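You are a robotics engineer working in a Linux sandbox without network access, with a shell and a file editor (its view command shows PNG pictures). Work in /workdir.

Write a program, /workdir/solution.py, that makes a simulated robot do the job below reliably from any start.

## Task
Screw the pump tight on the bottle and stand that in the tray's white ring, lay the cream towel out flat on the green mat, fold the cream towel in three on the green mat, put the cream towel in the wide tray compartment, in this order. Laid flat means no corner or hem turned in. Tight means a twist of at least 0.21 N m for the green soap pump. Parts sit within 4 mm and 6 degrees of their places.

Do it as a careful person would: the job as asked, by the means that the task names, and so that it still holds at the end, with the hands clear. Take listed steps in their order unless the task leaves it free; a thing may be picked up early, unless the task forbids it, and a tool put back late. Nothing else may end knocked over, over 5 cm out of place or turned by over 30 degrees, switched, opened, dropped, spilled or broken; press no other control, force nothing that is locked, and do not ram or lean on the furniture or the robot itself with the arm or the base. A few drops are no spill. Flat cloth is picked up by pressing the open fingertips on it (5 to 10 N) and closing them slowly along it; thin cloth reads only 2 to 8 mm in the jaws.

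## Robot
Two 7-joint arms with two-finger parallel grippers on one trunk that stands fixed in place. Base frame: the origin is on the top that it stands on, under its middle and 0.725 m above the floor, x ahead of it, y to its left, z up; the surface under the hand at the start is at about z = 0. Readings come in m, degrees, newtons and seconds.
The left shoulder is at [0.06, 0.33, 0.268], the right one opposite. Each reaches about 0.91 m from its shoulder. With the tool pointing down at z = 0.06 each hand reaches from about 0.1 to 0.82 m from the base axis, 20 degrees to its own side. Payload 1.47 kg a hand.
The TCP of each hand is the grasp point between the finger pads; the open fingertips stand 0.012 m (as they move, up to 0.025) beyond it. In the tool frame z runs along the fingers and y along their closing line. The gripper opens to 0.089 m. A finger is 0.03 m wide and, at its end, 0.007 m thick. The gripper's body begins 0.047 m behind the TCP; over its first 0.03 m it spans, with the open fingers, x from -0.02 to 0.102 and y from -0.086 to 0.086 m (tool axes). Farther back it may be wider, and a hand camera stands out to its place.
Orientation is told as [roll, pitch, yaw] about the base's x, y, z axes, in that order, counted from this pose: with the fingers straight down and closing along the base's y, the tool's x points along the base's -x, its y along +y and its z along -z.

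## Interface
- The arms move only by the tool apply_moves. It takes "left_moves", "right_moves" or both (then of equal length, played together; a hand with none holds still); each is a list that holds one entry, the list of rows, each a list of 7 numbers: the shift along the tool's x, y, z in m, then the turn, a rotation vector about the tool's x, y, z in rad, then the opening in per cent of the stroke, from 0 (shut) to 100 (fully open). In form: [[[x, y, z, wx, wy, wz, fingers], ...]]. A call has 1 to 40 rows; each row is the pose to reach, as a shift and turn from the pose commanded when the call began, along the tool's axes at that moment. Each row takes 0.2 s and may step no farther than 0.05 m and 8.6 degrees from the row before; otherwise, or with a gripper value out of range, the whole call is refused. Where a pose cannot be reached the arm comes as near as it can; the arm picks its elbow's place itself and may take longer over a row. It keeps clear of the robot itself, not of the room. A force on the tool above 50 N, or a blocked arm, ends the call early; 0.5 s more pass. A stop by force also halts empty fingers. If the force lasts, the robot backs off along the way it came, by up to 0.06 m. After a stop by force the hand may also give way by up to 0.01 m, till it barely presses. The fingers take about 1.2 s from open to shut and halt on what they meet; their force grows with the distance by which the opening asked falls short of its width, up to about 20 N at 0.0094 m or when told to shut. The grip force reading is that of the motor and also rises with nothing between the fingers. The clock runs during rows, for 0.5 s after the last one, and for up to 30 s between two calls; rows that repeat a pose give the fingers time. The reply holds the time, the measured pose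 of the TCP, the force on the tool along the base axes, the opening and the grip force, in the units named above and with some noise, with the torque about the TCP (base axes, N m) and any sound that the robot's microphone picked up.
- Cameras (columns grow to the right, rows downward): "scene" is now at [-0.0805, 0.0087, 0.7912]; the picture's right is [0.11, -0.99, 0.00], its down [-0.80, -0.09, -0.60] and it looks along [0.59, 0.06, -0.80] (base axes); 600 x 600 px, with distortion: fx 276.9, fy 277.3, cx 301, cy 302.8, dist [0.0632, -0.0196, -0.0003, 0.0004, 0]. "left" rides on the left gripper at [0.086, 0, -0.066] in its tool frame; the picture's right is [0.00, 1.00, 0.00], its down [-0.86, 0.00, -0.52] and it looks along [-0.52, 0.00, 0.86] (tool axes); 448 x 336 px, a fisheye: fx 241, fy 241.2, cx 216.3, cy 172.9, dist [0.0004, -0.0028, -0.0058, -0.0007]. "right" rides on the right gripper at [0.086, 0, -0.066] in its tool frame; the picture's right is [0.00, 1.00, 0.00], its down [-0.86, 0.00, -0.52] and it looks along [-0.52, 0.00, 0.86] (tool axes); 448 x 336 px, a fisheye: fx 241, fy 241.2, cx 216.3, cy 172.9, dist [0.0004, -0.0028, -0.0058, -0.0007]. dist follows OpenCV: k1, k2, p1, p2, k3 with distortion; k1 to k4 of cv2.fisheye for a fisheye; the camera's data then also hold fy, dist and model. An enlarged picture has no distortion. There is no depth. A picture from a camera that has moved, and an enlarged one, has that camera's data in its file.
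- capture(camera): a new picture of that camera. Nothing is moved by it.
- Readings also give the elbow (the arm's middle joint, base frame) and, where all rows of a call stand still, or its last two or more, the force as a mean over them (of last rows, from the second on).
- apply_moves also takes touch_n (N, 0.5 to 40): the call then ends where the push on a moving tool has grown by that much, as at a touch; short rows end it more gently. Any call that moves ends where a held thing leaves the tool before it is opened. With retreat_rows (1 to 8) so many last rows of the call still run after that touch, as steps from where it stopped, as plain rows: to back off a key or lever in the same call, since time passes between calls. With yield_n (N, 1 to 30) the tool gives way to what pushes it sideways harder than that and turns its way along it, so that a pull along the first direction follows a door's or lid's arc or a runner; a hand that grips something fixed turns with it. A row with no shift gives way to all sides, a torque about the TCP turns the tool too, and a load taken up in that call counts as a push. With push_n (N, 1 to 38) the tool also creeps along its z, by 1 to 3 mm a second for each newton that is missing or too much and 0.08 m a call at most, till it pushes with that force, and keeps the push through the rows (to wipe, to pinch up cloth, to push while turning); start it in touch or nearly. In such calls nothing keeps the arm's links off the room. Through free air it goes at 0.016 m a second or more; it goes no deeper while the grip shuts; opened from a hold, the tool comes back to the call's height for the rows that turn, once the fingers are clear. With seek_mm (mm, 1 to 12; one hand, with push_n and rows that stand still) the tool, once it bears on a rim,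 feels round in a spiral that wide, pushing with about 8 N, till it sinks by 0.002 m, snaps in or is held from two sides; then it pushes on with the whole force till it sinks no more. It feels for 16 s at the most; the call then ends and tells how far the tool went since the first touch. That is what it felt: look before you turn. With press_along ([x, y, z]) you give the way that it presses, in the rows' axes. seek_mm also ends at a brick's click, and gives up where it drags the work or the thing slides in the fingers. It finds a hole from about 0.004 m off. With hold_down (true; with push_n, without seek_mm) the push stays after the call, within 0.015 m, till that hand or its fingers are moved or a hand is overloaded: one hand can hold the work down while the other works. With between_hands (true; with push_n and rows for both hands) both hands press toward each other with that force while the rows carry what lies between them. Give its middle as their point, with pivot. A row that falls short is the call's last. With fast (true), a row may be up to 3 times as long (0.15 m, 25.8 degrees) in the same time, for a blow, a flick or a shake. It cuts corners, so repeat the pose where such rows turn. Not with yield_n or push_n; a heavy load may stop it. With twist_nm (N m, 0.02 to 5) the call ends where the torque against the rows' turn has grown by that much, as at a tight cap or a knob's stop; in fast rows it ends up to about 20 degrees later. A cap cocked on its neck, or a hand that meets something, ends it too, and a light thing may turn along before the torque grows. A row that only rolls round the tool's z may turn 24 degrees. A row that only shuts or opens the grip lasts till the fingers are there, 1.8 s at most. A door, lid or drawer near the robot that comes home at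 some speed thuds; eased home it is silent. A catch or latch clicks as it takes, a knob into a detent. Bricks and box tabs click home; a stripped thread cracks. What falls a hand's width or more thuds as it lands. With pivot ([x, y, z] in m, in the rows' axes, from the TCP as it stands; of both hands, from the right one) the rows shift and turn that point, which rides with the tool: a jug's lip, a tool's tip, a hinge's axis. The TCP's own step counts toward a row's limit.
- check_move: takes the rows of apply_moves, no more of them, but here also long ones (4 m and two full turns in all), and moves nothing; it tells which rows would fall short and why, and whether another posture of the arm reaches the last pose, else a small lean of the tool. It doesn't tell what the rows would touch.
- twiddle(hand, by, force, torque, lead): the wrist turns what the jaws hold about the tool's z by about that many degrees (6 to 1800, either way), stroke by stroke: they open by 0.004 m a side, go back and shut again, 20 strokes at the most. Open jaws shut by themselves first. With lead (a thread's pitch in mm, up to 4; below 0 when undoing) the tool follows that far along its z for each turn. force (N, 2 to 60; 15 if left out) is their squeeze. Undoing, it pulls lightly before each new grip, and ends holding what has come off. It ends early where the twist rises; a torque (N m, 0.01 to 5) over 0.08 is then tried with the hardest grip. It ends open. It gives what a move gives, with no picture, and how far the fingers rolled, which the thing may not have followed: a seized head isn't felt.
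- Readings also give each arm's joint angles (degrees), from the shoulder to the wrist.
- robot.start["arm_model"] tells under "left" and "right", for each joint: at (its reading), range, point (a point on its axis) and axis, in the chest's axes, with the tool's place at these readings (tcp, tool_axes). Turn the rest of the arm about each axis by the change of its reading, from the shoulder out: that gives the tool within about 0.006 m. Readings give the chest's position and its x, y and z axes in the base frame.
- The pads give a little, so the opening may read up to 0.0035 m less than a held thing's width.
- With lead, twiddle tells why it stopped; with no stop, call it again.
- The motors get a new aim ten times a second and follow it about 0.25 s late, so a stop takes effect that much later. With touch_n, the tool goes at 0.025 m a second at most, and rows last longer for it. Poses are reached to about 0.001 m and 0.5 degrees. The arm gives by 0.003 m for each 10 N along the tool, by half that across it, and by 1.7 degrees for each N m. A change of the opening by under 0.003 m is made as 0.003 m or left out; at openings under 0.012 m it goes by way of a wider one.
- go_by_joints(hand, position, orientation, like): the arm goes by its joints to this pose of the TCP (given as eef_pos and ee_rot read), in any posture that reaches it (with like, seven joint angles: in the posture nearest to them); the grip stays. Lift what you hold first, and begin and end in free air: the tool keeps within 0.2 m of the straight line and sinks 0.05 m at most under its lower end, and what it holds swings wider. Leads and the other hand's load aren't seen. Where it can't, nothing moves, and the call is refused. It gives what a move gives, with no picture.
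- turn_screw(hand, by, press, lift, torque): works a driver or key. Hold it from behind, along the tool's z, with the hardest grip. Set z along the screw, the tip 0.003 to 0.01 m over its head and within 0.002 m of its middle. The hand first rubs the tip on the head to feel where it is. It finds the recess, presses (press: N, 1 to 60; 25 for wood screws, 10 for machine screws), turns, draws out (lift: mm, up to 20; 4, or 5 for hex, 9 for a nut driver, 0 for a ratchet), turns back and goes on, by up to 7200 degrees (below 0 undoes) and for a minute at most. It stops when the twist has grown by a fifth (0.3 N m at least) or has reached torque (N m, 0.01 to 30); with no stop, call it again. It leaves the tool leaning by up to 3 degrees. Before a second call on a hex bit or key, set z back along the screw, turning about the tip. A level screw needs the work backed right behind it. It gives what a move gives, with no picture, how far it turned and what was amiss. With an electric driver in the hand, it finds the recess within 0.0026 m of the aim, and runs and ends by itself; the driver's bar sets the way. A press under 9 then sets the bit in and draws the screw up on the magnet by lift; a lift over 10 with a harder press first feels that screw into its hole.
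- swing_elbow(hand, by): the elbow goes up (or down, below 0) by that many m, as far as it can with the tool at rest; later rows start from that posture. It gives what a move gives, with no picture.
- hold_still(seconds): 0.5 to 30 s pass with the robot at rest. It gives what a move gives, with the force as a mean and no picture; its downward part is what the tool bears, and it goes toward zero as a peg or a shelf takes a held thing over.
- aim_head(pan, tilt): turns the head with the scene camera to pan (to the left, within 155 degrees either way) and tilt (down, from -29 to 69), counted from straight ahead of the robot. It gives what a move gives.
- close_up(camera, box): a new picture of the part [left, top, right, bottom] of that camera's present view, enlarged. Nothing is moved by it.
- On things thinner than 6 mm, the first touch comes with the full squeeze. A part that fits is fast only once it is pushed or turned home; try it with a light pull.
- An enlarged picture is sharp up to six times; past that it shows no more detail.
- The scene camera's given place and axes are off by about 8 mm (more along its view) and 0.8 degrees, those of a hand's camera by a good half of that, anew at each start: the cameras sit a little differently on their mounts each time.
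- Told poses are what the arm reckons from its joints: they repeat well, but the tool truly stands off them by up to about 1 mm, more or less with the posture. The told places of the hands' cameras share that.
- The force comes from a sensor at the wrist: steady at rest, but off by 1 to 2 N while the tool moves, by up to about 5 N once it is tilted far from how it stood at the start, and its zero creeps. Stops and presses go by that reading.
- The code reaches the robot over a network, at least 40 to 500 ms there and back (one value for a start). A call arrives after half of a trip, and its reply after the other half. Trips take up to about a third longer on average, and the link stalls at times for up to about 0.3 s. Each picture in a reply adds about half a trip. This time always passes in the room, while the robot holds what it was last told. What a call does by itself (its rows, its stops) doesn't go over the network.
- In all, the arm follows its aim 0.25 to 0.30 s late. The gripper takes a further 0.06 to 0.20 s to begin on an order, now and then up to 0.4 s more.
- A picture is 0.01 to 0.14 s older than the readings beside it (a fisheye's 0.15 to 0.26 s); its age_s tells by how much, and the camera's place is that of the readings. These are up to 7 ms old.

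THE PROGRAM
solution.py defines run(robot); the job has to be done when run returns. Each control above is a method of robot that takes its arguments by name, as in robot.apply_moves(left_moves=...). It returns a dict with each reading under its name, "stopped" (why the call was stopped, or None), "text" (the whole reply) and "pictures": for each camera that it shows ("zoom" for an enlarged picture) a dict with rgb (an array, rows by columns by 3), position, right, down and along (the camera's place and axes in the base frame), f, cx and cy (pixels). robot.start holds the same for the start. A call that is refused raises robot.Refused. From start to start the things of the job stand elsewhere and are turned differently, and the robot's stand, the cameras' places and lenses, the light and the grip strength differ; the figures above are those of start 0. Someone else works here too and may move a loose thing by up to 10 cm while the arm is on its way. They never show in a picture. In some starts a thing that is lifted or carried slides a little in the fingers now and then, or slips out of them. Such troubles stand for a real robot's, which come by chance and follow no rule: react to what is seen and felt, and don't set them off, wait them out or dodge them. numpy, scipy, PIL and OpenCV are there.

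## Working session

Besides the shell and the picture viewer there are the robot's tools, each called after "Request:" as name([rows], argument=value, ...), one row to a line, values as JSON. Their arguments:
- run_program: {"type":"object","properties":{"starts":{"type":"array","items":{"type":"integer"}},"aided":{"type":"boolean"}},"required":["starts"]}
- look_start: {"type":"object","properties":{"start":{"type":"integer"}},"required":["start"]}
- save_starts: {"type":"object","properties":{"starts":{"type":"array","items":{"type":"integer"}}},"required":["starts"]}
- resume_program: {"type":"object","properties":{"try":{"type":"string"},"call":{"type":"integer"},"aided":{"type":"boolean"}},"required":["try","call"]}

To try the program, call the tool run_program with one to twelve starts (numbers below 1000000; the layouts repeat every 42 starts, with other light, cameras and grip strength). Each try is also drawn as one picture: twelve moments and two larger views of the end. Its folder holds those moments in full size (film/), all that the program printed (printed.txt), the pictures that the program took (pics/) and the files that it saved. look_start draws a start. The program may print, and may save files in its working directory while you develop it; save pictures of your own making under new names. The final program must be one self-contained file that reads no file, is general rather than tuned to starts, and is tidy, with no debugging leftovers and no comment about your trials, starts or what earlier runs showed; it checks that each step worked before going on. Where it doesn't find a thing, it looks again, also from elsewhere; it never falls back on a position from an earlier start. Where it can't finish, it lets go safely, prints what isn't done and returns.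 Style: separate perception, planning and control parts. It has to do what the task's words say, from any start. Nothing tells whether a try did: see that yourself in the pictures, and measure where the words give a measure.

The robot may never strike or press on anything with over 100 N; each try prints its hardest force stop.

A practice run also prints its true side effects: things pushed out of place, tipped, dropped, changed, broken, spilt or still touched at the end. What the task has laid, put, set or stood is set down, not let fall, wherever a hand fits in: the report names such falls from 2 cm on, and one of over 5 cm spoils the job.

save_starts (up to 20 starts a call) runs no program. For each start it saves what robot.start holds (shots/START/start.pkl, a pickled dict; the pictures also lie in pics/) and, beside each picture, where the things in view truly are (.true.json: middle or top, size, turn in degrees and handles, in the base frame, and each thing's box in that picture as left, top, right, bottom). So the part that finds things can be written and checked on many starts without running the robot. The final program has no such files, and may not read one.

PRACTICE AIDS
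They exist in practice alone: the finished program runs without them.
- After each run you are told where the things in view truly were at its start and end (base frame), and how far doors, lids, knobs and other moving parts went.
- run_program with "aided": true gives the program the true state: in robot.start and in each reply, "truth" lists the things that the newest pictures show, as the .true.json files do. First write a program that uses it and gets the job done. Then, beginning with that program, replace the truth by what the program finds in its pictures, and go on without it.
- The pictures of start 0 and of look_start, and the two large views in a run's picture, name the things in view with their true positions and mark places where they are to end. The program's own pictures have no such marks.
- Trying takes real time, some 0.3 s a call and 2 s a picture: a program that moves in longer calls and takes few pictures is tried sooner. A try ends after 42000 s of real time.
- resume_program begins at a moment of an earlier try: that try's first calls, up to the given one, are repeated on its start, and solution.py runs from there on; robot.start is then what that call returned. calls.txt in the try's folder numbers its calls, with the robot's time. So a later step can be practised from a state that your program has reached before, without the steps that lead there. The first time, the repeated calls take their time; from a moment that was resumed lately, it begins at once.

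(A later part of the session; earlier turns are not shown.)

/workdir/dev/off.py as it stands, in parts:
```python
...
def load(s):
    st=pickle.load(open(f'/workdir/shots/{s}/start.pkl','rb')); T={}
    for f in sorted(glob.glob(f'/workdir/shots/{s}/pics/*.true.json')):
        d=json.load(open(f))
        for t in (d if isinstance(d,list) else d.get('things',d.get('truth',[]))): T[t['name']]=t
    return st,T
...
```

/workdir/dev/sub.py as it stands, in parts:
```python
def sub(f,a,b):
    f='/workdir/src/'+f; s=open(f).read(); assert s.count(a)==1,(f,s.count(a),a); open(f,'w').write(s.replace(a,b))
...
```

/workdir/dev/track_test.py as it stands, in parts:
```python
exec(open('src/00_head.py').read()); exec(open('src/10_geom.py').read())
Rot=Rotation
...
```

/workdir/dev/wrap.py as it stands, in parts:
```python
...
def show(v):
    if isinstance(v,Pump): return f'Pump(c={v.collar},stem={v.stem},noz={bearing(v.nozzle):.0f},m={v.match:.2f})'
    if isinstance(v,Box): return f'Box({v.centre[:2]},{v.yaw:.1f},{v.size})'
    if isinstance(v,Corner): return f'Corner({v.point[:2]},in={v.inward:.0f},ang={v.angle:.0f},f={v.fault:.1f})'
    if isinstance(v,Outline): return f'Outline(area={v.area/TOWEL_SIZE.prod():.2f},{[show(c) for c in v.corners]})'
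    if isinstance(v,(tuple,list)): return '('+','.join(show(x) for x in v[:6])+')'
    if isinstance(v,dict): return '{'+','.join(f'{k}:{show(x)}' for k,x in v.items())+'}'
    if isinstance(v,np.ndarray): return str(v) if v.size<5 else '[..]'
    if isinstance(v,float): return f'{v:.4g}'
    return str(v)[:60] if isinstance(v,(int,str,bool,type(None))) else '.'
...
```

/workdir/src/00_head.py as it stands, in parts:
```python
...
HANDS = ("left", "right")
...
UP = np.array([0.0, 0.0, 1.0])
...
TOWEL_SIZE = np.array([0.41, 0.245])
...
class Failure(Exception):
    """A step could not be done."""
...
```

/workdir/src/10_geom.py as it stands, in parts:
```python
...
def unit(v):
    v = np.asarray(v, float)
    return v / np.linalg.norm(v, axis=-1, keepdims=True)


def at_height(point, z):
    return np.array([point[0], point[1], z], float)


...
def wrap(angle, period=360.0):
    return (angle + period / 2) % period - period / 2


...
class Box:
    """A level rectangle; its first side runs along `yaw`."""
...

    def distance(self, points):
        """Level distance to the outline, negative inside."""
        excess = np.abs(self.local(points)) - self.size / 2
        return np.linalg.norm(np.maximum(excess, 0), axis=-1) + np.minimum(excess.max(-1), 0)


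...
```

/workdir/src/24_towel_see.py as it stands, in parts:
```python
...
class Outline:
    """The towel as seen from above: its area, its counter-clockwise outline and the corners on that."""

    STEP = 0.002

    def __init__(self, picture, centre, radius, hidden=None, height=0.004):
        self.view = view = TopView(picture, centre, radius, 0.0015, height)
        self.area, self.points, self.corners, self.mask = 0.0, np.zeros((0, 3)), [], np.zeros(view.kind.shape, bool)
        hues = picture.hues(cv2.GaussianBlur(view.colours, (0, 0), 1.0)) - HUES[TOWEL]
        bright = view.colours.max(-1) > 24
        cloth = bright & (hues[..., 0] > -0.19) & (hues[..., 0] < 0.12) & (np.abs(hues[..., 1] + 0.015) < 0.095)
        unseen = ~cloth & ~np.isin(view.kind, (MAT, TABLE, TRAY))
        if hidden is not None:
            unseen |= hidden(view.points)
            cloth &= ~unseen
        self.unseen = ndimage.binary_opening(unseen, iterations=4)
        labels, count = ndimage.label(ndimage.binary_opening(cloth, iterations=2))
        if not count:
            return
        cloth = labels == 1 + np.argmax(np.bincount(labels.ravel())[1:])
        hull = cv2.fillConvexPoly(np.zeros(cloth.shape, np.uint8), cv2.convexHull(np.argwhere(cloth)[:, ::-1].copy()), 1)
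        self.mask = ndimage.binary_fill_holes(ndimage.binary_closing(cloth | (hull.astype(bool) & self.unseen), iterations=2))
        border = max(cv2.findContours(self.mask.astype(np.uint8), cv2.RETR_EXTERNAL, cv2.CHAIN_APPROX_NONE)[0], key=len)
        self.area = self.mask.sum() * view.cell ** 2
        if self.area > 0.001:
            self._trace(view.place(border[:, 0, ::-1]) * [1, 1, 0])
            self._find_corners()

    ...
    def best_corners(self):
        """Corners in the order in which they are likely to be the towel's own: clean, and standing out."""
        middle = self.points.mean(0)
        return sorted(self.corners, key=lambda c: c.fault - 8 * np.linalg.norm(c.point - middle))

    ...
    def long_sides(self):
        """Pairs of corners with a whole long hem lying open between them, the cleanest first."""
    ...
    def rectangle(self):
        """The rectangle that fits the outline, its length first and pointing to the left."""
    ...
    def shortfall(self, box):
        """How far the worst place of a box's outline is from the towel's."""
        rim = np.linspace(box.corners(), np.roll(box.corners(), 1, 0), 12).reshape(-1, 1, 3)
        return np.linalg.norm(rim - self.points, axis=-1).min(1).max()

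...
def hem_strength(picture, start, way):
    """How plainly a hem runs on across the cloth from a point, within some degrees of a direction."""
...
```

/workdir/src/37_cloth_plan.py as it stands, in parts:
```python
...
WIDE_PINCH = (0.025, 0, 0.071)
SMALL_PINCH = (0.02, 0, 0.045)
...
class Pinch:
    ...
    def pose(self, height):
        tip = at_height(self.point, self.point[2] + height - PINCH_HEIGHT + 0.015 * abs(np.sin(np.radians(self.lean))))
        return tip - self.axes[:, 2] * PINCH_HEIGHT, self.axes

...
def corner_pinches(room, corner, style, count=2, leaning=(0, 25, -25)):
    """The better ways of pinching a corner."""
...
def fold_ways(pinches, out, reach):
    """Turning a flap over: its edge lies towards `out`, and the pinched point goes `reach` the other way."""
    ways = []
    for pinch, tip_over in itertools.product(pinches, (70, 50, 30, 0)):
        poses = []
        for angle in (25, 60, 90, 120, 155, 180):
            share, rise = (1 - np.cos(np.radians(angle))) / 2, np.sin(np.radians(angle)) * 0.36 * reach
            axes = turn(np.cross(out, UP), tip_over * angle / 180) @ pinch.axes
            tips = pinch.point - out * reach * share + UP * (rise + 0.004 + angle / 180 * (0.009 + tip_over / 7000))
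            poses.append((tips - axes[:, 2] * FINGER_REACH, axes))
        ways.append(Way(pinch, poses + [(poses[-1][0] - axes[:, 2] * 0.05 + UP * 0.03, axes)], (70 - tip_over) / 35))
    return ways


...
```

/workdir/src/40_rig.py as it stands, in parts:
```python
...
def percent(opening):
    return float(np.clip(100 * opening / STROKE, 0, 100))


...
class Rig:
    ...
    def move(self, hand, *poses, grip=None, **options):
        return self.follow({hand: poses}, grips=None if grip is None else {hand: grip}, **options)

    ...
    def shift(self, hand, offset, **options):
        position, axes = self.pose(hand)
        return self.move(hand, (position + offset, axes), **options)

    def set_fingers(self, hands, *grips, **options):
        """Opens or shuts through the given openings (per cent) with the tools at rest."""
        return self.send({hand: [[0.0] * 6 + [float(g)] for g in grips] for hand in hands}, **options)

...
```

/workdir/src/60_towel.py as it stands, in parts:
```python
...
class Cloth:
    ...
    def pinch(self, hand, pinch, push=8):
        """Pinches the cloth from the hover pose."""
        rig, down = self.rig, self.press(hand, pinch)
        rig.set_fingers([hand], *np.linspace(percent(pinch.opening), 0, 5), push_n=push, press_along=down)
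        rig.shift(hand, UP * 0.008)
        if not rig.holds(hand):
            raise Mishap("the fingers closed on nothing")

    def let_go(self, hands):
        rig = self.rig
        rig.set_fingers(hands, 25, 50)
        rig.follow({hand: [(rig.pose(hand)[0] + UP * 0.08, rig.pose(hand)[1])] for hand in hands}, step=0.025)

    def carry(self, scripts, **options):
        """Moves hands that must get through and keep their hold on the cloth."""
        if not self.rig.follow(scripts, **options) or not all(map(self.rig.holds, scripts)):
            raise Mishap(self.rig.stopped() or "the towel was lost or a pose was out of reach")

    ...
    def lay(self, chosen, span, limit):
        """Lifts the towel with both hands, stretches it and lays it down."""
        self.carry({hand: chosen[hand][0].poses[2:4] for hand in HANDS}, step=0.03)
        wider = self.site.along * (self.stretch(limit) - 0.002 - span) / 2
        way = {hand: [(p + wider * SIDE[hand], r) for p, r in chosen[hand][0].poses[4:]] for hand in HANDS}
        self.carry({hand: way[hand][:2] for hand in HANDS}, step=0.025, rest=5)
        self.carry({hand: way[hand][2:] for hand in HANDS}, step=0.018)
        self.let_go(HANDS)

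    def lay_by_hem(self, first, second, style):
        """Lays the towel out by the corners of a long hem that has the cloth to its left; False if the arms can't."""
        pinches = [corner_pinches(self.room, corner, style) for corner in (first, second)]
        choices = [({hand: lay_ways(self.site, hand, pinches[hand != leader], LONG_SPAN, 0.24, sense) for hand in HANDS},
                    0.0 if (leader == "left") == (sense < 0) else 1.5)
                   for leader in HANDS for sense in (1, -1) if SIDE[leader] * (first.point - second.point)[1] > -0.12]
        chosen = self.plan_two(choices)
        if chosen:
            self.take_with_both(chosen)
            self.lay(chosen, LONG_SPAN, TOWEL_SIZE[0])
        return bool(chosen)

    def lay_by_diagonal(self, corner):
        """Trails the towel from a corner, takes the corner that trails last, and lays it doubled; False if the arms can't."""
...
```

```bash
cd /workdir; cat src/22_pump_see.py src/36_pump_plan.py
```

```text
# ---------------------------------------------------------------- perception: the pump, the bottle and the ring

def hoop(radius, height, out=0.0):
    angles = np.linspace(0, 2 * np.pi, 24, endpoint=False)
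    return np.column_stack([out + radius * np.cos(angles), radius * np.sin(angles), np.full(24, height)])


# The pump's parts as convex shapes, green or not, from the collar's middle: x along the nozzle, z up the stem.
PUMP_PARTS = [(np.vstack([hoop(*h) for h in part]), green) for part, green in (
    ([(0.0147, -0.0086), (0.0147, 0.0061), (0.0122, 0.0086)], 1),
    ([(0.0147, 0.0061)], 1),
    ([(0.0089, 0.0086), (0.0089, 0.0117)], 0),
    ([(0.0066, 0.0244), (0.0066, 0.0335)], 1),
    ([(0.0086, 0.0325), (0.0086, 0.0386), (0.0061, 0.0411), (0.003, 0.0345, 0.0295), (0.003, 0.0386, 0.0295)], 1))]
PUMP_GREEN_MIDDLE = np.array([0.003, 0.0, 0.013])
COLLAR_RADIUS = 0.0145
BOTTLE_RADIUS = 0.025
NECK_HEIGHT = 0.091
# White circles: radius, how far beside it the white has ended, and height over the floor that they stand on.
NECK_CIRCLES = [(0.011, 0.0022, NECK_HEIGHT), (0.013, 0.003, 0.0745)]
BOTTLE_CIRCLES = NECK_CIRCLES + [(0.0205, 0.005, 0.004)]
RING_CIRCLE = (0.029, 0.0045, 0.007)
RING_IN_TRAY = np.array([-0.0925, -0.0695])
COMPARTMENT_IN_TRAY = np.array([0.035, 0.0])
COMPARTMENT_SIZE = np.array([0.178, 0.306])


class Pump:
    """The middle of the pump's collar, and its axes: nozzle, side, stem."""

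    def __init__(self, collar, axes, match=0.0):
        self.collar, self.axes, self.match = collar, axes, match
        self.nozzle, self.stem = axes[:, 0], axes[:, 2]
        self.upright = self.stem[2] > 0.7

    def moved(self, change, frame):
        return Pump(self.collar + frame @ change[:3], Rotation.from_rotvec(frame @ change[3:], degrees=True).as_matrix() @ self.axes)


class PumpView:
    """Matches the pump's shape to the green and to the edges in a picture."""

    def __init__(self, picture):
        self.picture = picture
        colours = cv2.GaussianBlur(picture.rgb.astype(np.float32), (0, 0), 1.2)
        hues, kind = picture.hues(colours), picture.surfaces(colours)
        neutral = colours / np.exp([picture.cast[0], 0.0, picture.cast[1]])
        green = neutral[..., 1] > 1.55 * neutral[..., ::2].max(-1) + 2
        ground = np.isin(kind, (TABLE, TRAY)) | ((colours.max(-1) > 16) & (hues[..., 0] > 0.1))
        self.evidence = np.select([green, ground, kind == MAT], [1.0, -1.0, -0.4], -0.1).astype(np.float32)
        self.green = max(green.sum(), 1)
        slopes = np.stack(np.gradient(np.log(colours + 5), axis=(1, 0)), -1)
        size = np.sqrt(np.sum(slopes ** 2, (2, 3)))
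        slopes /= (np.maximum(ndimage.maximum_filter(size, 5), 0.04))[..., None, None]
        u, v = slopes[..., 0], slopes[..., 1]
        self.edges = cv2.GaussianBlur(np.stack([(u * u - v * v).sum(-1), 2 * (u * v).sum(-1)], -1), (0, 0), 2.5)

    def match(self, pump):
        """How well the green fills the pump's shape, and how well edges follow the outlines of its parts."""
        shape, lines = np.zeros(self.evidence.shape, np.uint8), []
        for part, green in PUMP_PARTS:
            outline = np.clip(self.picture.project(pump.collar + part @ pump.axes.T), -2e3, 2e3)
            hull = cv2.convexHull(np.round(outline * 16).astype(np.int32))
            cv2.fillConvexPoly(shape, hull, green, shift=4)
            lines.append(np.stack([hull[:, 0], np.roll(hull[:, 0], -1, 0)], 1) / 16)
        start, end = np.concatenate(lines).astype(np.float32).transpose(1, 0, 2)
        du, dv = (end - start).T
        length, points = np.hypot(du, dv) + 1e-6, start + (end - start) * np.float32([0.1, 0.3, 0.5, 0.7, 0.9])[:, None, None]
        seen = cv2.remap(self.edges, points[..., 0], points[..., 1], cv2.INTER_LINEAR).mean(0)
        along = np.sum((seen[:, 0] * (dv * dv - du * du) - seen[:, 1] * 2 * du * dv) / length) / length.sum()
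        return cv2.mean(self.evidence, shape)[0] * cv2.countNonZero(shape) / self.green, along

    def find(self, spot, floor, with_bottle):
        """The pump that is seen towards a spot: lying on the floor, or upright on the bottle."""
        lying = [(floor + (BOTTLE_RADIUS if with_bottle else COLLAR_RADIUS),
                  np.column_stack([heading(yaw + 90) * side, UP * side, heading(yaw)]))
                 for yaw in range(0, 360, 15) for side in (1, -1)]
        upright = [(floor + NECK_HEIGHT, turn(UP, yaw)) for yaw in range(0, 360, 15)]
        eye, fits = self.picture.position, []
        for poses, spread in ((lying, (0.005, 0.0005, 0.005, 1, 10, 25)), (upright, (0.005, 0.005, 0.002, 1, 1, 20))):
            guesses = []
            for height, axes in poses:
                middle = axes @ PUMP_GREEN_MIDDLE
                guesses.append(Pump(eye + (spot - eye) * (height + middle[2] - eye[2]) / (spot[2] - eye[2]) - middle, axes))
            fits += [fit_pump([self], guess, spread) for guess in sorted(guesses, key=lambda pump: self.match(pump)[0])[-2:]]
        return max(fits, key=lambda pump: pump.match)


def fit_pump(views, guess, spread, frame=None):
    """The best match about a guess; `spread` tells how far off that may be, along and about the frame's or its own axes."""
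    frame = guess.axes if frame is None else frame

    def match(x):
        pump = guess.moved(x * spread, frame)
        return np.mean([view.match(pump) for view in views], axis=0)

    def improve(x, size, weights):
        options = {"initial_simplex": x + size * np.eye(7, 6), "xatol": 0.015, "fatol": 3e-4, "maxfev": 350}
        found = optimize.minimize(lambda x: 0.004 * x @ x - match(x) @ weights, x, method="Nelder-Mead", options=options)
        return found.fun, found.x
    starts = [np.zeros(6), improve(np.zeros(6), 0.8, (1.0, 0.3))[1]]
    best = min((improve(improve(x, 0.5, (0.5, 2.0))[1], -0.2, (0.3, 2.0)) for x in starts), key=lambda found: found[0])[1]
    pump = guess.moved(best * spread, frame)
    return Pump(pump.collar, pump.axes, match(best)[0])


def green_spots(picture, centre, radius):
    """Where there are green patches of about the pump's size, the nearest to the centre first."""
    view = TopView(picture, centre, radius, 0.002, 0.02)
    green = ndimage.binary_opening(view.kind == PUMP)
    labels, count = ndimage.label(ndimage.binary_dilation(green, iterations=6))
    patches = [view.points[green & (labels == k + 1)] for k in range(count)]
    spots = [patch.mean(0) for patch in patches if 2.5e-4 < len(patch) * view.cell ** 2 < 6e-3]
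    return sorted(spots, key=lambda spot: np.linalg.norm(spot - centre))


def find_circles(picture, centre, reach, circles):
    """Where white circles stand one above the other within reach of a point, and how plainly they show."""
    neutral = picture.rgb / np.exp([picture.cast[0], 0.0, picture.cast[1]])
    light = cv2.GaussianBlur(np.log(neutral.min(-1) + 10).astype(np.float32), (0, 0), 0.7)
    spokes = np.array([heading(yaw) for yaw in range(0, 360, 15)])
    offsets = [(radius + np.array([-width, 0, width]))[:, None, None] * spokes + UP * height for radius, width, height in circles]

    def contrast(inner, on, outer):
        ridge = np.sort(np.minimum(on - inner, on - outer) + 0.25 * (2 * on - inner - outer), axis=0)
        return ridge[2:-6].mean(0)
    cell, margin, count = 0.0012, 30, 2 * int(reach / 0.0012) + 1
    ticks = (np.arange(count + 2 * margin) - count // 2 - margin) * cell
    grid, scores = centre + np.stack(np.broadcast_arrays(ticks[:, None], ticks[None, :], 0.0), -1), 0.0
    for rims in offsets:
        plane = picture.sample(grid + UP * rims[0, 0, 2], light)
        cells = margin + np.round(rims[..., :2] / cell).astype(int)
        scores = scores + contrast(*(np.array([plane[i:i + count, j:j + count] for i, j in rim]) for rim in cells))
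    middle = grid[margin:-margin, margin:-margin].reshape(-1, 3)[scores.argmax()]
    for step in (cell / 2, cell / 8):
        near = middle + np.array([(i, j, 0) for i in range(-4, 5) for j in range(-4, 5)]) * step
        scores = sum(contrast(*(picture.sample(rim[:, None] + near, light) for rim in rims)) for rims in offsets)
        middle = near[scores.argmax()]
    return middle, float(scores.max())


def oriented_tray(tray, ring):
    """The tray turned so that its wide compartment lies along its first axis, and set by its ring."""
    yaw = tray.yaw + (180 if tray.local(ring)[0] > 0 else 0)
    return Box(Box(ring, yaw, tray.size).world(*-RING_IN_TRAY), yaw, tray.size)


# ---------------------------------------------------------------- planning: the pump and the bottle

COLLAR_ON_RIM = 0.099           # heights of the collar's middle over the floor that the bottle stands on
COLLAR_ON_THREAD = 0.093
COLLAR_SEATED = 0.088
COLLAR_IN_SIGHT = 0.2
SIDE_GRIP_LEAN = 20.0
GRIP_ABOVE_COLLAR = 0.016
BODY_BELOW_COLLAR = 0.056
THREAD_PITCH = 0.004


class Held:
    """The pump as it sits in a hand."""

    def __init__(self, pose, pump):
        self.collar, self.axes = pose[1].T @ (pump.collar - pose[0]), pose[1].T @ pump.axes

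    def pump(self, pose):
        return Pump(pose[0] + pose[1] @ self.collar, pose[1] @ self.axes)

    def pointing(self, stem, collar, axes):
        """The tool pose close to `axes` that gives the pump's stem a direction and puts its collar at a point."""
        axes = Rotation.align_vectors([stem], [axes @ self.axes[:, 2]])[0].as_matrix() @ axes
        return collar - axes @ self.collar, axes

    def upright(self, collar, axes):
        return self.pointing(UP, collar, axes)

    def sighting(self, target, height, axes, through):
        """The upright pose, with the collar at a height, that shows a target in line with a point of the tool frame."""
        position, axes = self.upright(UP * height, axes)
        eye, sight = position + axes @ CAMERA_IN_TOOL, axes @ (through - CAMERA_IN_TOOL)
        return position + target - eye - sight * (target[2] - eye[2]) / sight[2], axes


def bottle_balls(foot, with_pump=False):
    sizes = [(0.02, 0.028), (0.05, 0.028), (0.08, 0.02)] + [(0.11, 0.03)] * with_pump
    return np.array([[*(foot + UP * height), radius] for height, radius in sizes])


def side_grip(pump, way, lean):
    """The pose that takes the collar from a side, with the camera at the head's end."""
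    way = unit(way - pump.stem * (way @ pump.stem))
    axes = turn(np.cross(way, pump.stem), -lean) @ np.column_stack([pump.stem, np.cross(way, pump.stem), way])
    return pump.collar - axes[:, 2] * COLLAR_RADIUS + pump.stem * 0.002, axes


def pick_ways(pump):
    """Directions and leans for taking the collar, each with its cost."""
    if pump.upright:
        return [(heading(yaw), SIDE_GRIP_LEAN, 0.0) for yaw in range(0, 360, 20)]
    return [(turn(pump.stem, roll) @ -UP, lean, abs(lean - SIDE_GRIP_LEAN) / 15 + abs(roll) / 8)
            for lean in (20, 10, 30, 0, -20) for roll in (0, -12, 12)]


def pick_script(pump, way, lean):
    grip, axes = side_grip(pump, way, lean)
    near = grip - unit(way) * 0.05
    hover = near + UP * 0.06
    return [(hover, axes), (near, axes), (grip, axes), (at_height(grip, 0.2), axes)]


def lay_down_scripts(held, tray, foot):
    """Ways of laying the pump in the tray, off the bottle, so that it is easily taken again."""
    scripts = []
    for side, yaw in itertools.product((-0.085, 0.0, 0.085), range(0, 360, 45)):
        stem = heading(tray.yaw + yaw)
        middle = tray.world(COMPARTMENT_IN_TRAY[0], side, TRAY_FLOOR + COLLAR_RADIUS)
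        if np.linalg.norm(middle - foot) > 0.11:
            pose = held.pointing(stem, middle + stem * 0.015, tool(bearing(-stem)))
            again = side_grip(held.pump(pose), -UP, SIDE_GRIP_LEAN)
            scripts.append([(pose[0] + UP * 0.16, pose[1]), (pose[0] + UP * 0.02, pose[1]), again])
    return scripts


def insertion_scripts(held, foot):
    """Ways of bringing the pump down on the neck, starting it on the thread and lifting the bottle, with their costs."""
    scripts, costs = [], []
    for yaw, twist in itertools.product(range(0, 360, 15), (30, 0)):
        axes = tool(yaw, SIDE_GRIP_LEAN - 90)
        down = [held.upright(foot + UP * z, turn(UP, -less) @ axes)
                for z, less in ((COLLAR_IN_SIGHT, 0), (COLLAR_ON_THREAD, 0), (COLLAR_ON_THREAD, twist), (0.17, twist))]
        looks = [held.sighting(foot + UP * NECK_HEIGHT, foot[2] + z, axes, [0, 0, -0.01]) for z in (0.25, COLLAR_IN_SIGHT)]
        scripts.append(looks + down)
        costs.append(0.0 if twist else 1.0)
    return scripts, costs


def screw_scripts(pump):
    """Half a turn with the fingers down over the head and the nozzle out between them."""
    grip, nozzle = pump.collar + UP * GRIP_ABOVE_COLLAR, bearing(pump.nozzle)
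    return [[(grip + UP * 0.1, tool(yaw)), (grip, tool(yaw)), (grip, tool(yaw - 90)), (grip, tool(yaw - 180))]
            for yaw in (nozzle, nozzle + 180)]


def holder_scripts(collar):
    """Ways of closing in on the bottle's body with the fingers level."""
    body = collar - UP * BODY_BELOW_COLLAR
    return [[(body - heading(way) * back, tool(way, 90)) for back in (0.1, 0.004)] for way in range(0, 360, 15)]


def plan_handover(planner, hand, held, pose, now):
    """Plans lifting the bottle to where the other hand can hold its body and this one can then turn the collar."""
    holder, collar = OTHER[hand], held.pump(pose).collar
    lifted, options = held.upright(at_height(collar, max(0.17, collar[2])), pose[1]), []
    angles = np.array([0, -35, 35, -70, 70, -110, 110])
    for share, height in itertools.product((0.0, 0.35, 0.7, 1.0), (0.24, 0.3)):
        spot = at_height(collar + (np.array([0.42, 0.0, 0.0]) - collar) * share, height)
        shows = [held.upright(spot, turn(UP, angle) @ pose[1]) for angle in angles]
        scripts = [[pose, lifted, show, (show[0] - unit(show[1][:, 2] * [1, 1, 0]) * 0.07, show[1])] for show in shows]
        for mine in planner.one(hand, scripts, now, np.abs(angles) / 350, from_here=True)[:3]:
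            showing = {**now, hand: mine.joints[mine.stops[2]]}
            theirs = planner.reachable(holder, planner.one(holder, holder_scripts(spot), showing), showing)
            if theirs:
                after = {hand: mine.joints[-1], holder: theirs.joints[-1]}
                screw = planner.reachable(hand, planner.one(hand, screw_scripts(held.pump(mine.poses[2])), after), after)
                if screw:
                    options.append((mine.merit + theirs.merit + screw.merit - 1.2 * share - 12 * height, mine, theirs))
    return max(options, key=lambda option: option[0])[1:] if options else None


def ring_scripts(held, ring):
    """Ways of carrying the bottle to where the camera sees the ring past it, and of lowering it into the ring."""
    return [[held.sighting(ring, 0.17, tool(yaw), CAMERA_IN_TOOL + [0, 0, 1])]
            + [held.upright(ring + UP * z, tool(yaw)) for z in (0.13, COLLAR_SEATED, 0.165)] for yaw in range(0, 360, 20)]


def ring_grip(planner, hand, pose, pump, ring, now):
    """The grip on the collar, leaning no more than need be, from which the ring is best reached."""
    options = [(-np.inf, pose)]
    for lean in (0, -22, 22, -40, 40):
        spin = turn(pose[1][:, 1], lean)
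        grip = pump.collar + spin @ (pose[0] - pump.collar), spin @ pose[1]
        plans = planner.one(hand, ring_scripts(Held(grip, pump), ring), {**now, OTHER[hand]: REST_POSTURE})
        if plans and (lean == 0 or planner.one(hand, [[pose, grip]], now, from_here=True)):
            options.append((plans[0].merit - abs(lean) / 30, grip))
    return max(options, key=lambda option: option[0])[1]


def next_probe(tried, capture):
    """The level offset at which a hole most likely lies, after it was missed at the offsets tried."""
    grid = np.stack(np.meshgrid(*[np.linspace(-5, 5, 41) * capture] * 2), -1).reshape(-1, 2)
    odds = np.exp(-np.sum(grid ** 2, 1) / (2 * (1.5 * capture) ** 2))
    for miss in tried:
        odds *= 1 - 0.93 * np.exp(-(np.sum((grid - miss[:2]) ** 2, 1) / capture ** 2) ** 2)
    return at_height(grid[ndimage.gaussian_filter(odds.reshape(41, 41), 2.0).argmax()], 0.0)
```

```bash
cd /workdir; ls runs; ls runs/01[0-9]*/ | head -50; ls -t v | head -30; cat dev/e7.py; cat dev/sub.py; cat tile.py
```

```text
002_start1
005_start0
006_start2
007_start14
007_start2
007_start8
007_start9
008_start1
008_start3
008_start5
008_start7
009_start0
009_start1
009_start11
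009_start14
009_start16
009_start18
009_start2
009_start20
009_start21
009_start4
009_start8
009_start9
010_start0
010_start1
010_start14
010_start16
010_start18
010_start2
010_start4
010_start8
010_start9
011_start0
011_start1
011_start11
011_start16
011_start17
011_start2
012_start0
012_start1
012_start11
012_start2
012_start29
013_start0
014_start0
015_start0
016_start0
017_start0
017_start1
017_start11
017_start12
017_start2
017_start29
018_start0
018_start11
018_start12
018_start2
018_start29
018_start35
018_start39
018_start43
018_start52
018_start58
018_start63
018_start80
019_start12
runs/010_start0/:
calls.txt
film
film.png
log.txt
p008.pkl
p008.png
p011.pkl
p011.png
p013.pkl
p013.png
p017.pkl
p017.png
p020.pkl
p020.png
p023.pkl
p023.png
p044.pkl
p044.png
p049.pkl
p049.png
pics
printed.txt
solution.py

runs/010_start1/:
calls.txt
film
film.png
log.txt
p008.pkl
p008.png
p011.pkl
p011.png
p013.pkl
p013.png
p017.pkl
p017.png
p020.pkl
p020.png
p023.pkl
p023.png
p044.pkl
p044.png
p049.pkl
p049.png
pics
printed.txt
solution.py

a.png
t5b.txt
t5a.txt
t16.png
s16.png
t14.png
s14.png
t9.png
s9.png
t8.png
s8.png
t2.png
s2.png
fit.png
t.jpg
m36.jpg
m27.jpg
m18.jpg
m9.jpg
m0.jpg
class Corner:
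    def __init__(s,point,inward): s.point,s.inward=at_height(point,0),inward
class TruthEyes:
    def __init__(s,spy,rig): s.spy,s.rig=spy,rig
    def C(s): return np.array(s.spy.truth['cream towel']['own_corners'])
    def confirm(s,hand,corner): s.rig.picture(hand); log('   corner',corner.point,corner.inward)
    def note(s,what,v=None,pic=False):
        log('NOTE',what,v); tw(s.spy)
        if pic or what=='hanging': s.rig.picture('scene',s.site.centre+UP*0.05,0.36)
def bis(C,i,j,k): return bearing(unit(at_height(C[j]-C[i],0))+unit(at_height(C[k]-C[i],0)))
def run(robot):
    spy=Spy(robot); room=true_room(spy); pl=Planner(robot.start,room); rig=Rig(spy,pl); eyes=TruthEyes(spy,rig)
    try:
        cl=Cloth(rig,pl,eyes); site=eyes.site=cl.site; log('site',site.centre,site.yaw)
        rig.rest('left'); rig.rest('right'); eyes.note('start',pic=True)
        C=eyes.C(); d=turn(UP,-45)@unit(at_height(C[3]-C[2],0))
        hand=cl.take_one(Corner(C[2],bearing(d))); eyes.note('trailed',hand,True); o=OTHER[hand]
        C=eyes.C(); senses=[(1,0),(-1,0)]
        felt=cl.take_two({o:Corner(C[0],bearing(C[2]-C[0]))},0.42,0.2,senses); eyes.note('M',felt)
        cl.let_go([o]); rig.rest(o); eyes.note('M free',pic=True)
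        C=eyes.C()
        felt=cl.take_two({o:Corner(C[1],bis(C,1,0,2))},LONG_SPAN,0.24,senses); eyes.note('laid',felt)
        cl.let_go(HANDS); rig.rest('left'); rig.rest('right'); eyes.note('free',pic=True)
    except Exception: log(_tb.format_exc()); print('EXC')
def sub(f,a,b):
    f='/workdir/src/'+f; s=open(f).read(); assert s.count(a)==1,(f,s.count(a),a); open(f,'w').write(s.replace(a,b))
def between(f,a,b,new):
    f='/workdir/src/'+f; s=open(f).read(); i=s.index(a); j=s.index(b,i) if b else len(s); open(f,'w').write(s[:i]+new+s[j:])
import sys,cv2,numpy as np
# tile.py out cols height files...
out,cols,H=sys.argv[1],int(sys.argv[2]),int(sys.argv[3])
ims=[]
for f in sys.argv[4:]:
    im=cv2.imread(f)
    if im is None: continue
    im=cv2.resize(im,(round(im.shape[1]*H/im.shape[0]),H),interpolation=cv2.INTER_AREA if H<im.shape[0] else cv2.INTER_CUBIC)
    cv2.putText(im,f.split('/')[-1][:-4],(4,14),0,0.5,(0,255,255),1)
    ims.append(im)
rows=[np.hstack(ims[i:i+cols]) for i in range(0,len(ims),cols)]
W=max(r.shape[1] for r in rows)
cv2.imwrite(out,np.vstack([np.pad(r,((0,0),(0,W-r.shape[1]),(0,0))) for r in rows]))
```

View /workdir/start0/pics/000_scene.png

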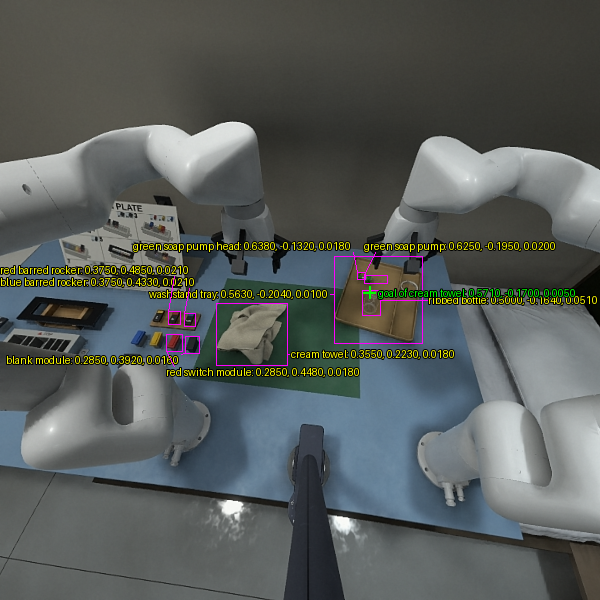

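```bash
cd /workdir; ls runs/012_start0 runs/012_start2; cat shots/0/pics/000_scene.true.json | python3 -c "
import json,sys
d=json.load(sys.stdin)
for t in (d if isinstance(d,list) else d.get('things',d.get('truth',[]))):
    if 'towel' in t['name']: print(t)
"; grep -n "NOTE\|towel" runs/012_start0/log.txt | cut -c1-220 | head -40
```

```text
runs/012_start0:
c029.pkl
c032.pkl
c035.pkl
c038.pkl
c045.pkl
c046.pkl
cal.pkl
calls.txt
film
film.png
log.txt
p004.pkl
p004.png
p005.pkl
p005.png
p006.pkl
p006.png
p009.pkl
p009.png
p012.pkl
p012.png
p015.pkl
p015.png
p019.pkl
p019.png
p022.pkl
p022.png
p025.pkl
p025.png
p029.pkl
p029.png
p032.pkl
p032.png
p035.pkl
p035.png
p038.pkl
p038.png
p045.pkl
p045.png
p046.pkl
p046.png
pics
printed.txt
solution.py

runs/012_start2:
c030.pkl
c033.pkl
c036.pkl
c039.pkl
c046.pkl
c047.pkl
c055.pkl
c084.pkl
c085.pkl
c103.pkl
c104.pkl
c109.pkl
cal.pkl
calls.txt
film
film.png
log.txt
p005.pkl
p005.png
p006.pkl
p006.png
p007.pkl
p007.png
p010.pkl
p010.png
p013.pkl
p013.png
p016.pkl
p016.png
p020.pkl
p020.png
p023.pkl
p023.png
p026.pkl
p026.png
p030.pkl
p030.png
p033.pkl
p033.png
p036.pkl
p036.png
p039.pkl
p039.png
p046.pkl
p046.png
p047.pkl
p047.png
p055.pkl
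p055.png
p084.pkl
p084.png
p085.pkl
p085.png
p103.pkl
p103.png
p104.pkl
p104.png
p109.pkl
p109.png
pics
printed.txt
solution.py
{'name': 'cream towel', 'centre': [0.355, 0.223, 0.018], 'corners': [[0.484, 0.124, 0.003], [0.429, 0.3, 0.003], [0.284, 0.317, 0.006], [0.265, 0.15, 0.007]], 'top_z': 0.058, 'own_corners': [[0.265, 0.15, 0.007], [0.408, 0.131, 0.003], [0.484, 0.124, 0.003], [0.272, 0.19, 0.058]], 'lies_open': 0.32, 'box': [216, 303, 287, 365]}
51:NOTE before insertion None
55:NOTE above None
110:NOTE felt False
115:NOTE released None
```

```bash
cd /workdir; grep -n "NOTE\|towel" runs/011_start0/log.txt | cut -c1-220 | head -40; ls runs/011_start0 runs/011_start2 | grep png; python3 tile.py v/a.png 4 380 $(ls runs/011_start0/p*.png | tail -4) $(ls runs/011_start2/p*.png | tail -4) $(ls runs/011_start1/p*.png | tail -4)
```

```text
4:NOTE start None
5:   towel [[0.265, 0.15, 0.007], [0.408, 0.131, 0.003], [0.484, 0.124, 0.003], [0.272, 0.19, 0.058]] 0.32 0.058
17:NOTE trailed left
18:   towel [[0.335, 0.123, 0.003], [0.257, 0.251, 0.003], [0.299, 0.365, 0.295], [0.23, 0.341, 0.112]] 0.28 0.307
32:NOTE stretched 0.4698005534266642
33:   towel [[0.3, -0.084, 0.287], [0.313, 0.055, 0.085], [0.289, 0.414, 0.279], [0.307, 0.281, 0.1]] 0.18 0.287
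36:NOTE hanging 0.4698005534266642
37:   towel [[0.439, -0.078, 0.237], [0.469, 0.052, 0.031], [0.434, 0.408, 0.223], [0.472, 0.287, 0.049]] 0.19 0.237
42:NOTE M 0.4698005534266642
43:   towel [[0.26, -0.078, 0.049], [0.415, 0.055, 0.003], [0.254, 0.409, 0.048], [0.411, 0.284, 0.007]] 0.44 0.055
50:NOTE M free None
51:   towel [[0.304, -0.069, 0.014], [0.414, 0.057, 0.003], [0.254, 0.409, 0.048], [0.412, 0.286, 0.007]] 0.45 0.054
71:NOTE stretched 0.36050934800640055
72:   towel [[0.278, -0.047, 0.114], [0.318, -0.026, 0.319], [0.3, 0.362, 0.31], [0.313, 0.181, 0.207]] 0.21 0.336
76:NOTE hanging 0.36050934800640055
77:   towel [[0.116, -0.043, 0.062], [0.159, -0.022, 0.267], [0.154, 0.357, 0.265], [0.154, 0.184, 0.15]] 0.18 0.293
82:NOTE laid 0.36050934800640055
83:   towel [[0.2, -0.064, 0.003], [0.42, -0.021, 0.021], [0.418, 0.356, 0.017], [0.344, 0.18, 0.003]] 0.48 0.031
94:NOTE free None
95:   towel [[0.2, -0.064, 0.003], [0.421, -0.025, 0.003], [0.401, 0.366, 0.003], [0.344, 0.18, 0.003]] 0.51 0.026
film.png
p003.png
p005.png
p012.png
p014.png
p022.png
p027.png
p029.png
p037.png
p043.png
film.png
p003.png
p005.png
p012.png
p014.png
p022.png
p028.png
p030.png
p038.png
p044.png
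```

View /workdir/v/a.png

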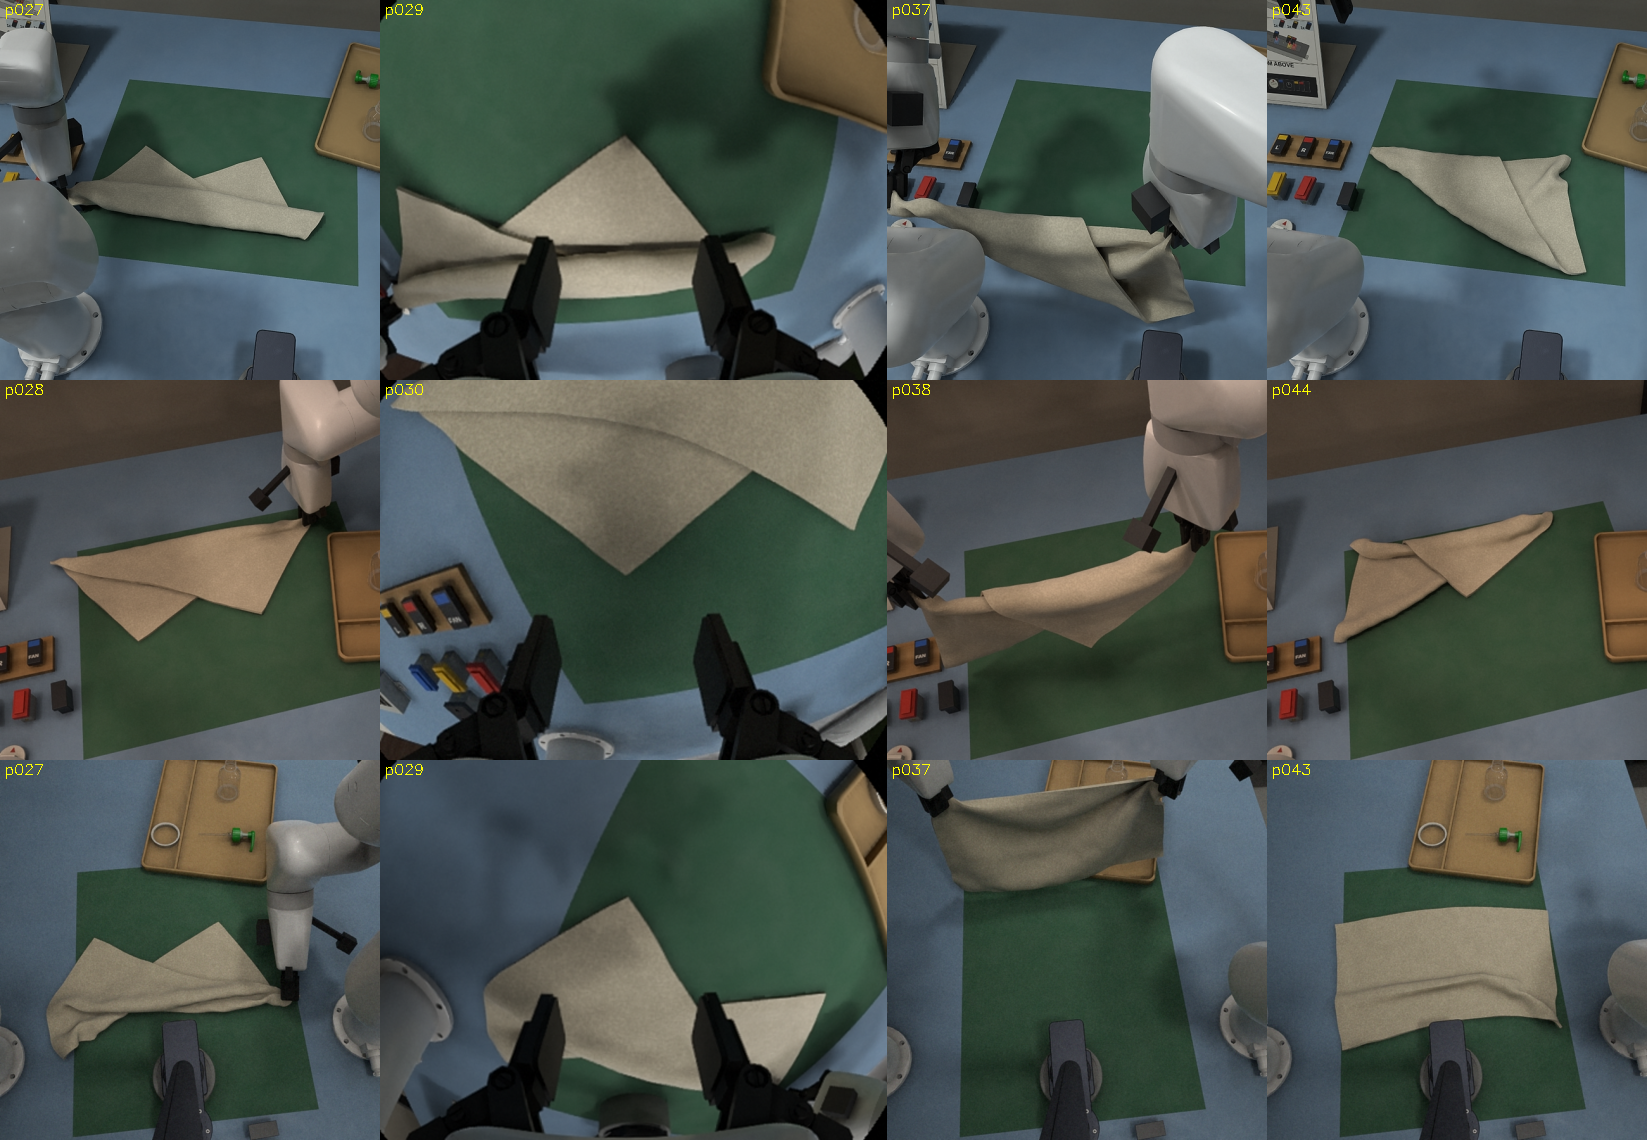

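```bash
cd /workdir; grep -n "SURVEY" -B2 runs/018_start0/log.txt | cut -c1-160 | head; python3 - <<'E'
exec(open('/workdir/dev/sub.py').read())
sub('10_geom.py','''    def distance(self, points):
        """Level distance to the outline, negative inside."""''','''    def facing(self, yaw):
        """The same rectangle with its first side as near to a bearing as may be."""
        quarters = int(round((yaw - self.yaw) / 90))
        return Box(self.centre, self.yaw + 90 * quarters, self.size[::-1] if quarters % 2 else self.size)

    def distance(self, points):
        """Level distance to the outline, negative inside."""''')
sub('60_towel.py','''    def let_go(self, hands):''','''    def spread(self, hand, pinch):
        """Undoes a pinch: sets the fingertips down and opens them along the cloth."""
        rig = self.rig
        position, axes = rig.pose(hand)
        rig.move(hand, (at_height(position, 0.01), axes), step=0.004, touch_n=2)
        rig.set_fingers([hand], *np.linspace(10, percent(pinch.opening), 5), push_n=4, press_along=(axes.T @ -UP).tolist())
        rig.shift(hand, UP * 0.08, step=0.025)

    def let_go(self, hands):''')
sub('60_towel.py','''        self.carry({hand: way[hand][2:] for hand in HANDS}, step=0.018)
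        self.let_go(HANDS)''','''        self.carry({hand: way[hand][2:] for hand in HANDS}, step=0.018)
        if not VAR["spread"]:
            return self.let_go(HANDS)
        for hand in HANDS:
            self.spread(hand, chosen[hand][1])''')
sub('60_towel.py','''pinches = [corner_pinches(self.room, corner, style) for corner in (first, second)]''','''pinches = [corner_pinches(self.room, corner, style(corner, unit(corner.point - other.point))) for corner, other in ((first, second), (second, first))]''')
open('/workdir/src/62_laundry.py','w').write('''VAR = {"spread": False, "lay": lambda c, out: SMALL_PINCH, "fold": lambda c, out: SMALL_PINCH, "stow": (0.02, 0, 0.05), "tip": (70, 50, 30, 0)}
FLAT_SHARE = 0.96
FIRST_FLAP = 0.13


class Laundry:
    """Lays the towel out, folds it in three and stows it."""

    def __init__(self, cloth):
        self.cloth, self.room = cloth, cloth.room
        self.lays = self.strokes = 0

    def on_site(self, box):
        site = self.cloth.site
        return np.linalg.norm(box.centre - site.centre) < 0.04 and abs(wrap(box.yaw - site.yaw, 180)) < 12

    def lies_flat(self, seen):
        box = seen.rectangle()
        return seen.share > FLAT_SHARE and seen.shortfall(Box(box.centre, box.yaw, TOWEL_SIZE)) < 0.014 and self.on_site(box)

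    def unfold(self, seen):
        """Opens a towel that lies doubled along its diagonal by the long hem of its upper flap."""
        flaps = seen.flaps()
        if not flaps:
            return False
        notch, ((a, far_a), (b, far_b)) = flaps
        upper = hem_strength(seen.view.picture, notch, notch - a.point) > hem_strength(seen.view.picture, notch, notch - b.point)
        first, second = (a, far_a) if upper else (far_b, b)
        return np.linalg.norm(first.point - second.point) > 0.3 and self.cloth.lay_by_hem(first, second, lambda c, out: WIDE_PINCH)

    def improve(self, seen):
        """Does the one thing that is likeliest to bring the towel nearer to lying flat."""
        cloth = self.cloth
        if seen.share > 0.65 and any(cloth.lay_by_hem(a, b, VAR["lay"]) for _, a, b in seen.long_sides()[:2]):
            return
        if 0.35 < seen.share < 0.75 and self.unfold(seen):
            return
        if not any(cloth.lay_by_diagonal(corner) for corner in seen.best_corners()[:4]):
            raise Failure("the towel is out of reach")


''')
sub('24_towel_see.py','''        self.area = self.mask.sum() * view.cell ** 2
        if self.area > 0.001:''','''        self.share = self.mask.sum() * view.cell ** 2 / TOWEL_SIZE.prod()
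        if self.share > 0.01:''')
sub('24_towel_see.py','''self.area, self.points, self.corners''','''self.share, self.points, self.corners''')
sub('24_towel_see.py','''its area, its counter''','''the share of its area that shows, its counter''')
sub('37_cloth_plan.py','''itertools.product(pinches, (70, 50, 30, 0))''','''itertools.product(pinches, VAR["tip"])''')
s=open('/workdir/dev/wrap.py').read().replace("v.area/TOWEL_SIZE.prod()","v.share"); open('/workdir/dev/wrap.py','w').write(s)
E
grep -n "#.*t=" runs/018_start0/log.txt | sed -n '1,400p' | awk -F't=' '{print $1,$2}' | cut -c1-60 | sed -n '14,24p'; sed -n 1,3p runs/017_start0/log.txt | cut -c1-200; grep -h "check_move" runs/0*/log.txt | head -5 | cut -c1-300
```

```text
27-#27 capture {'camera': 'right'}
28-#28 go_by  t=46.4/173 r p=[0.4963,-0.3296,0.7399] r=[0.3,71.8,-179.6] F=[-0.8,0.9,-1.9] T=[-0.04,-0.32,-0.14] g=0.0888/0.1
29:SURVEY mat  -0.5   0.1  -0.0 tray   1.3  -1.3  -0.2 true ring [ 0.6099 -0.3098  0.    ]
--
420-LEAVE stand_in_ring None
421-    TRUE collar [ 0.609 -0.311  0.093] stem [0. 0. 1.] tilt 0 yaw 179.0 | bottle [0.609, -0.311, 0.051] 0 34.0
422:SURVEY mat  -0.5   0.1  -0.0 tray   1.1  -1.6  -0.2 true ring [ 0.6099 -0.3098  0.    ]
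20:#20 apply   35.8/132 r p=[0.3917,0.0959,0.3369] r=[-0.2,2
22:#22 go_by   37.9/140 r p=[0.3244,0.1361,0.3316] r=[0.1,16
23:#23 apply   38.9/144 r p=[0.3245,0.136,0.3318] r=[0.0,17.
25:#25 go_by   42.6/159 r p=[0.3685,0.0591,0.3312] r=[0.2,16
26:#26 apply   43.6/163 r p=[0.3685,0.0593,0.3314] r=[0.2,16
28:#28 go_by   46.4/173 r p=[0.4963,-0.3296,0.7399] r=[0.3,7
32:#29 go_by   53.5/204 r p=[0.5017,-0.204,0.2713] r=[0.1,17
33:#30 apply   55.2/210 r p=[0.5018,-0.2051,0.2711] r=[0.0,1
39:#32 apply   56.8/216 r p=[0.5017,-0.2052,0.272] r=[0.1,17
51:#35 apply   59.6/230 r p=[0.5017,-0.2052,0.272] r=[0.1,17
55:#37 go_by   61.5/239 r p=[0.4375,-0.1658,0.2279] r=[0.1,1
#1 go_by  t=3.7/13 l p=[0.3612,0.3293,0.3988] r=[-0.2,0.1,-179.8] F=[0.3,-0.1,0.0] T=[0.02,0.04,0.0] g=0.0888/0.1
#2 go_by  t=6.3/21 r p=[0.3609,-0.3302,0.3984] r=[0.2,0.0,-65.4] F=[0.2,0.1,0.0] T=[-0.01,0.03,0.0] g=0.0888/0.0
#3 go_by  t=9.6/30 r p=[0.3612,-0.3302,0.3988] r=[0.2,0.0,-180.0] F=[0.2,0.2,0.3] T=[-0.03,0.04,0.0] g=0.0888/0.1
```

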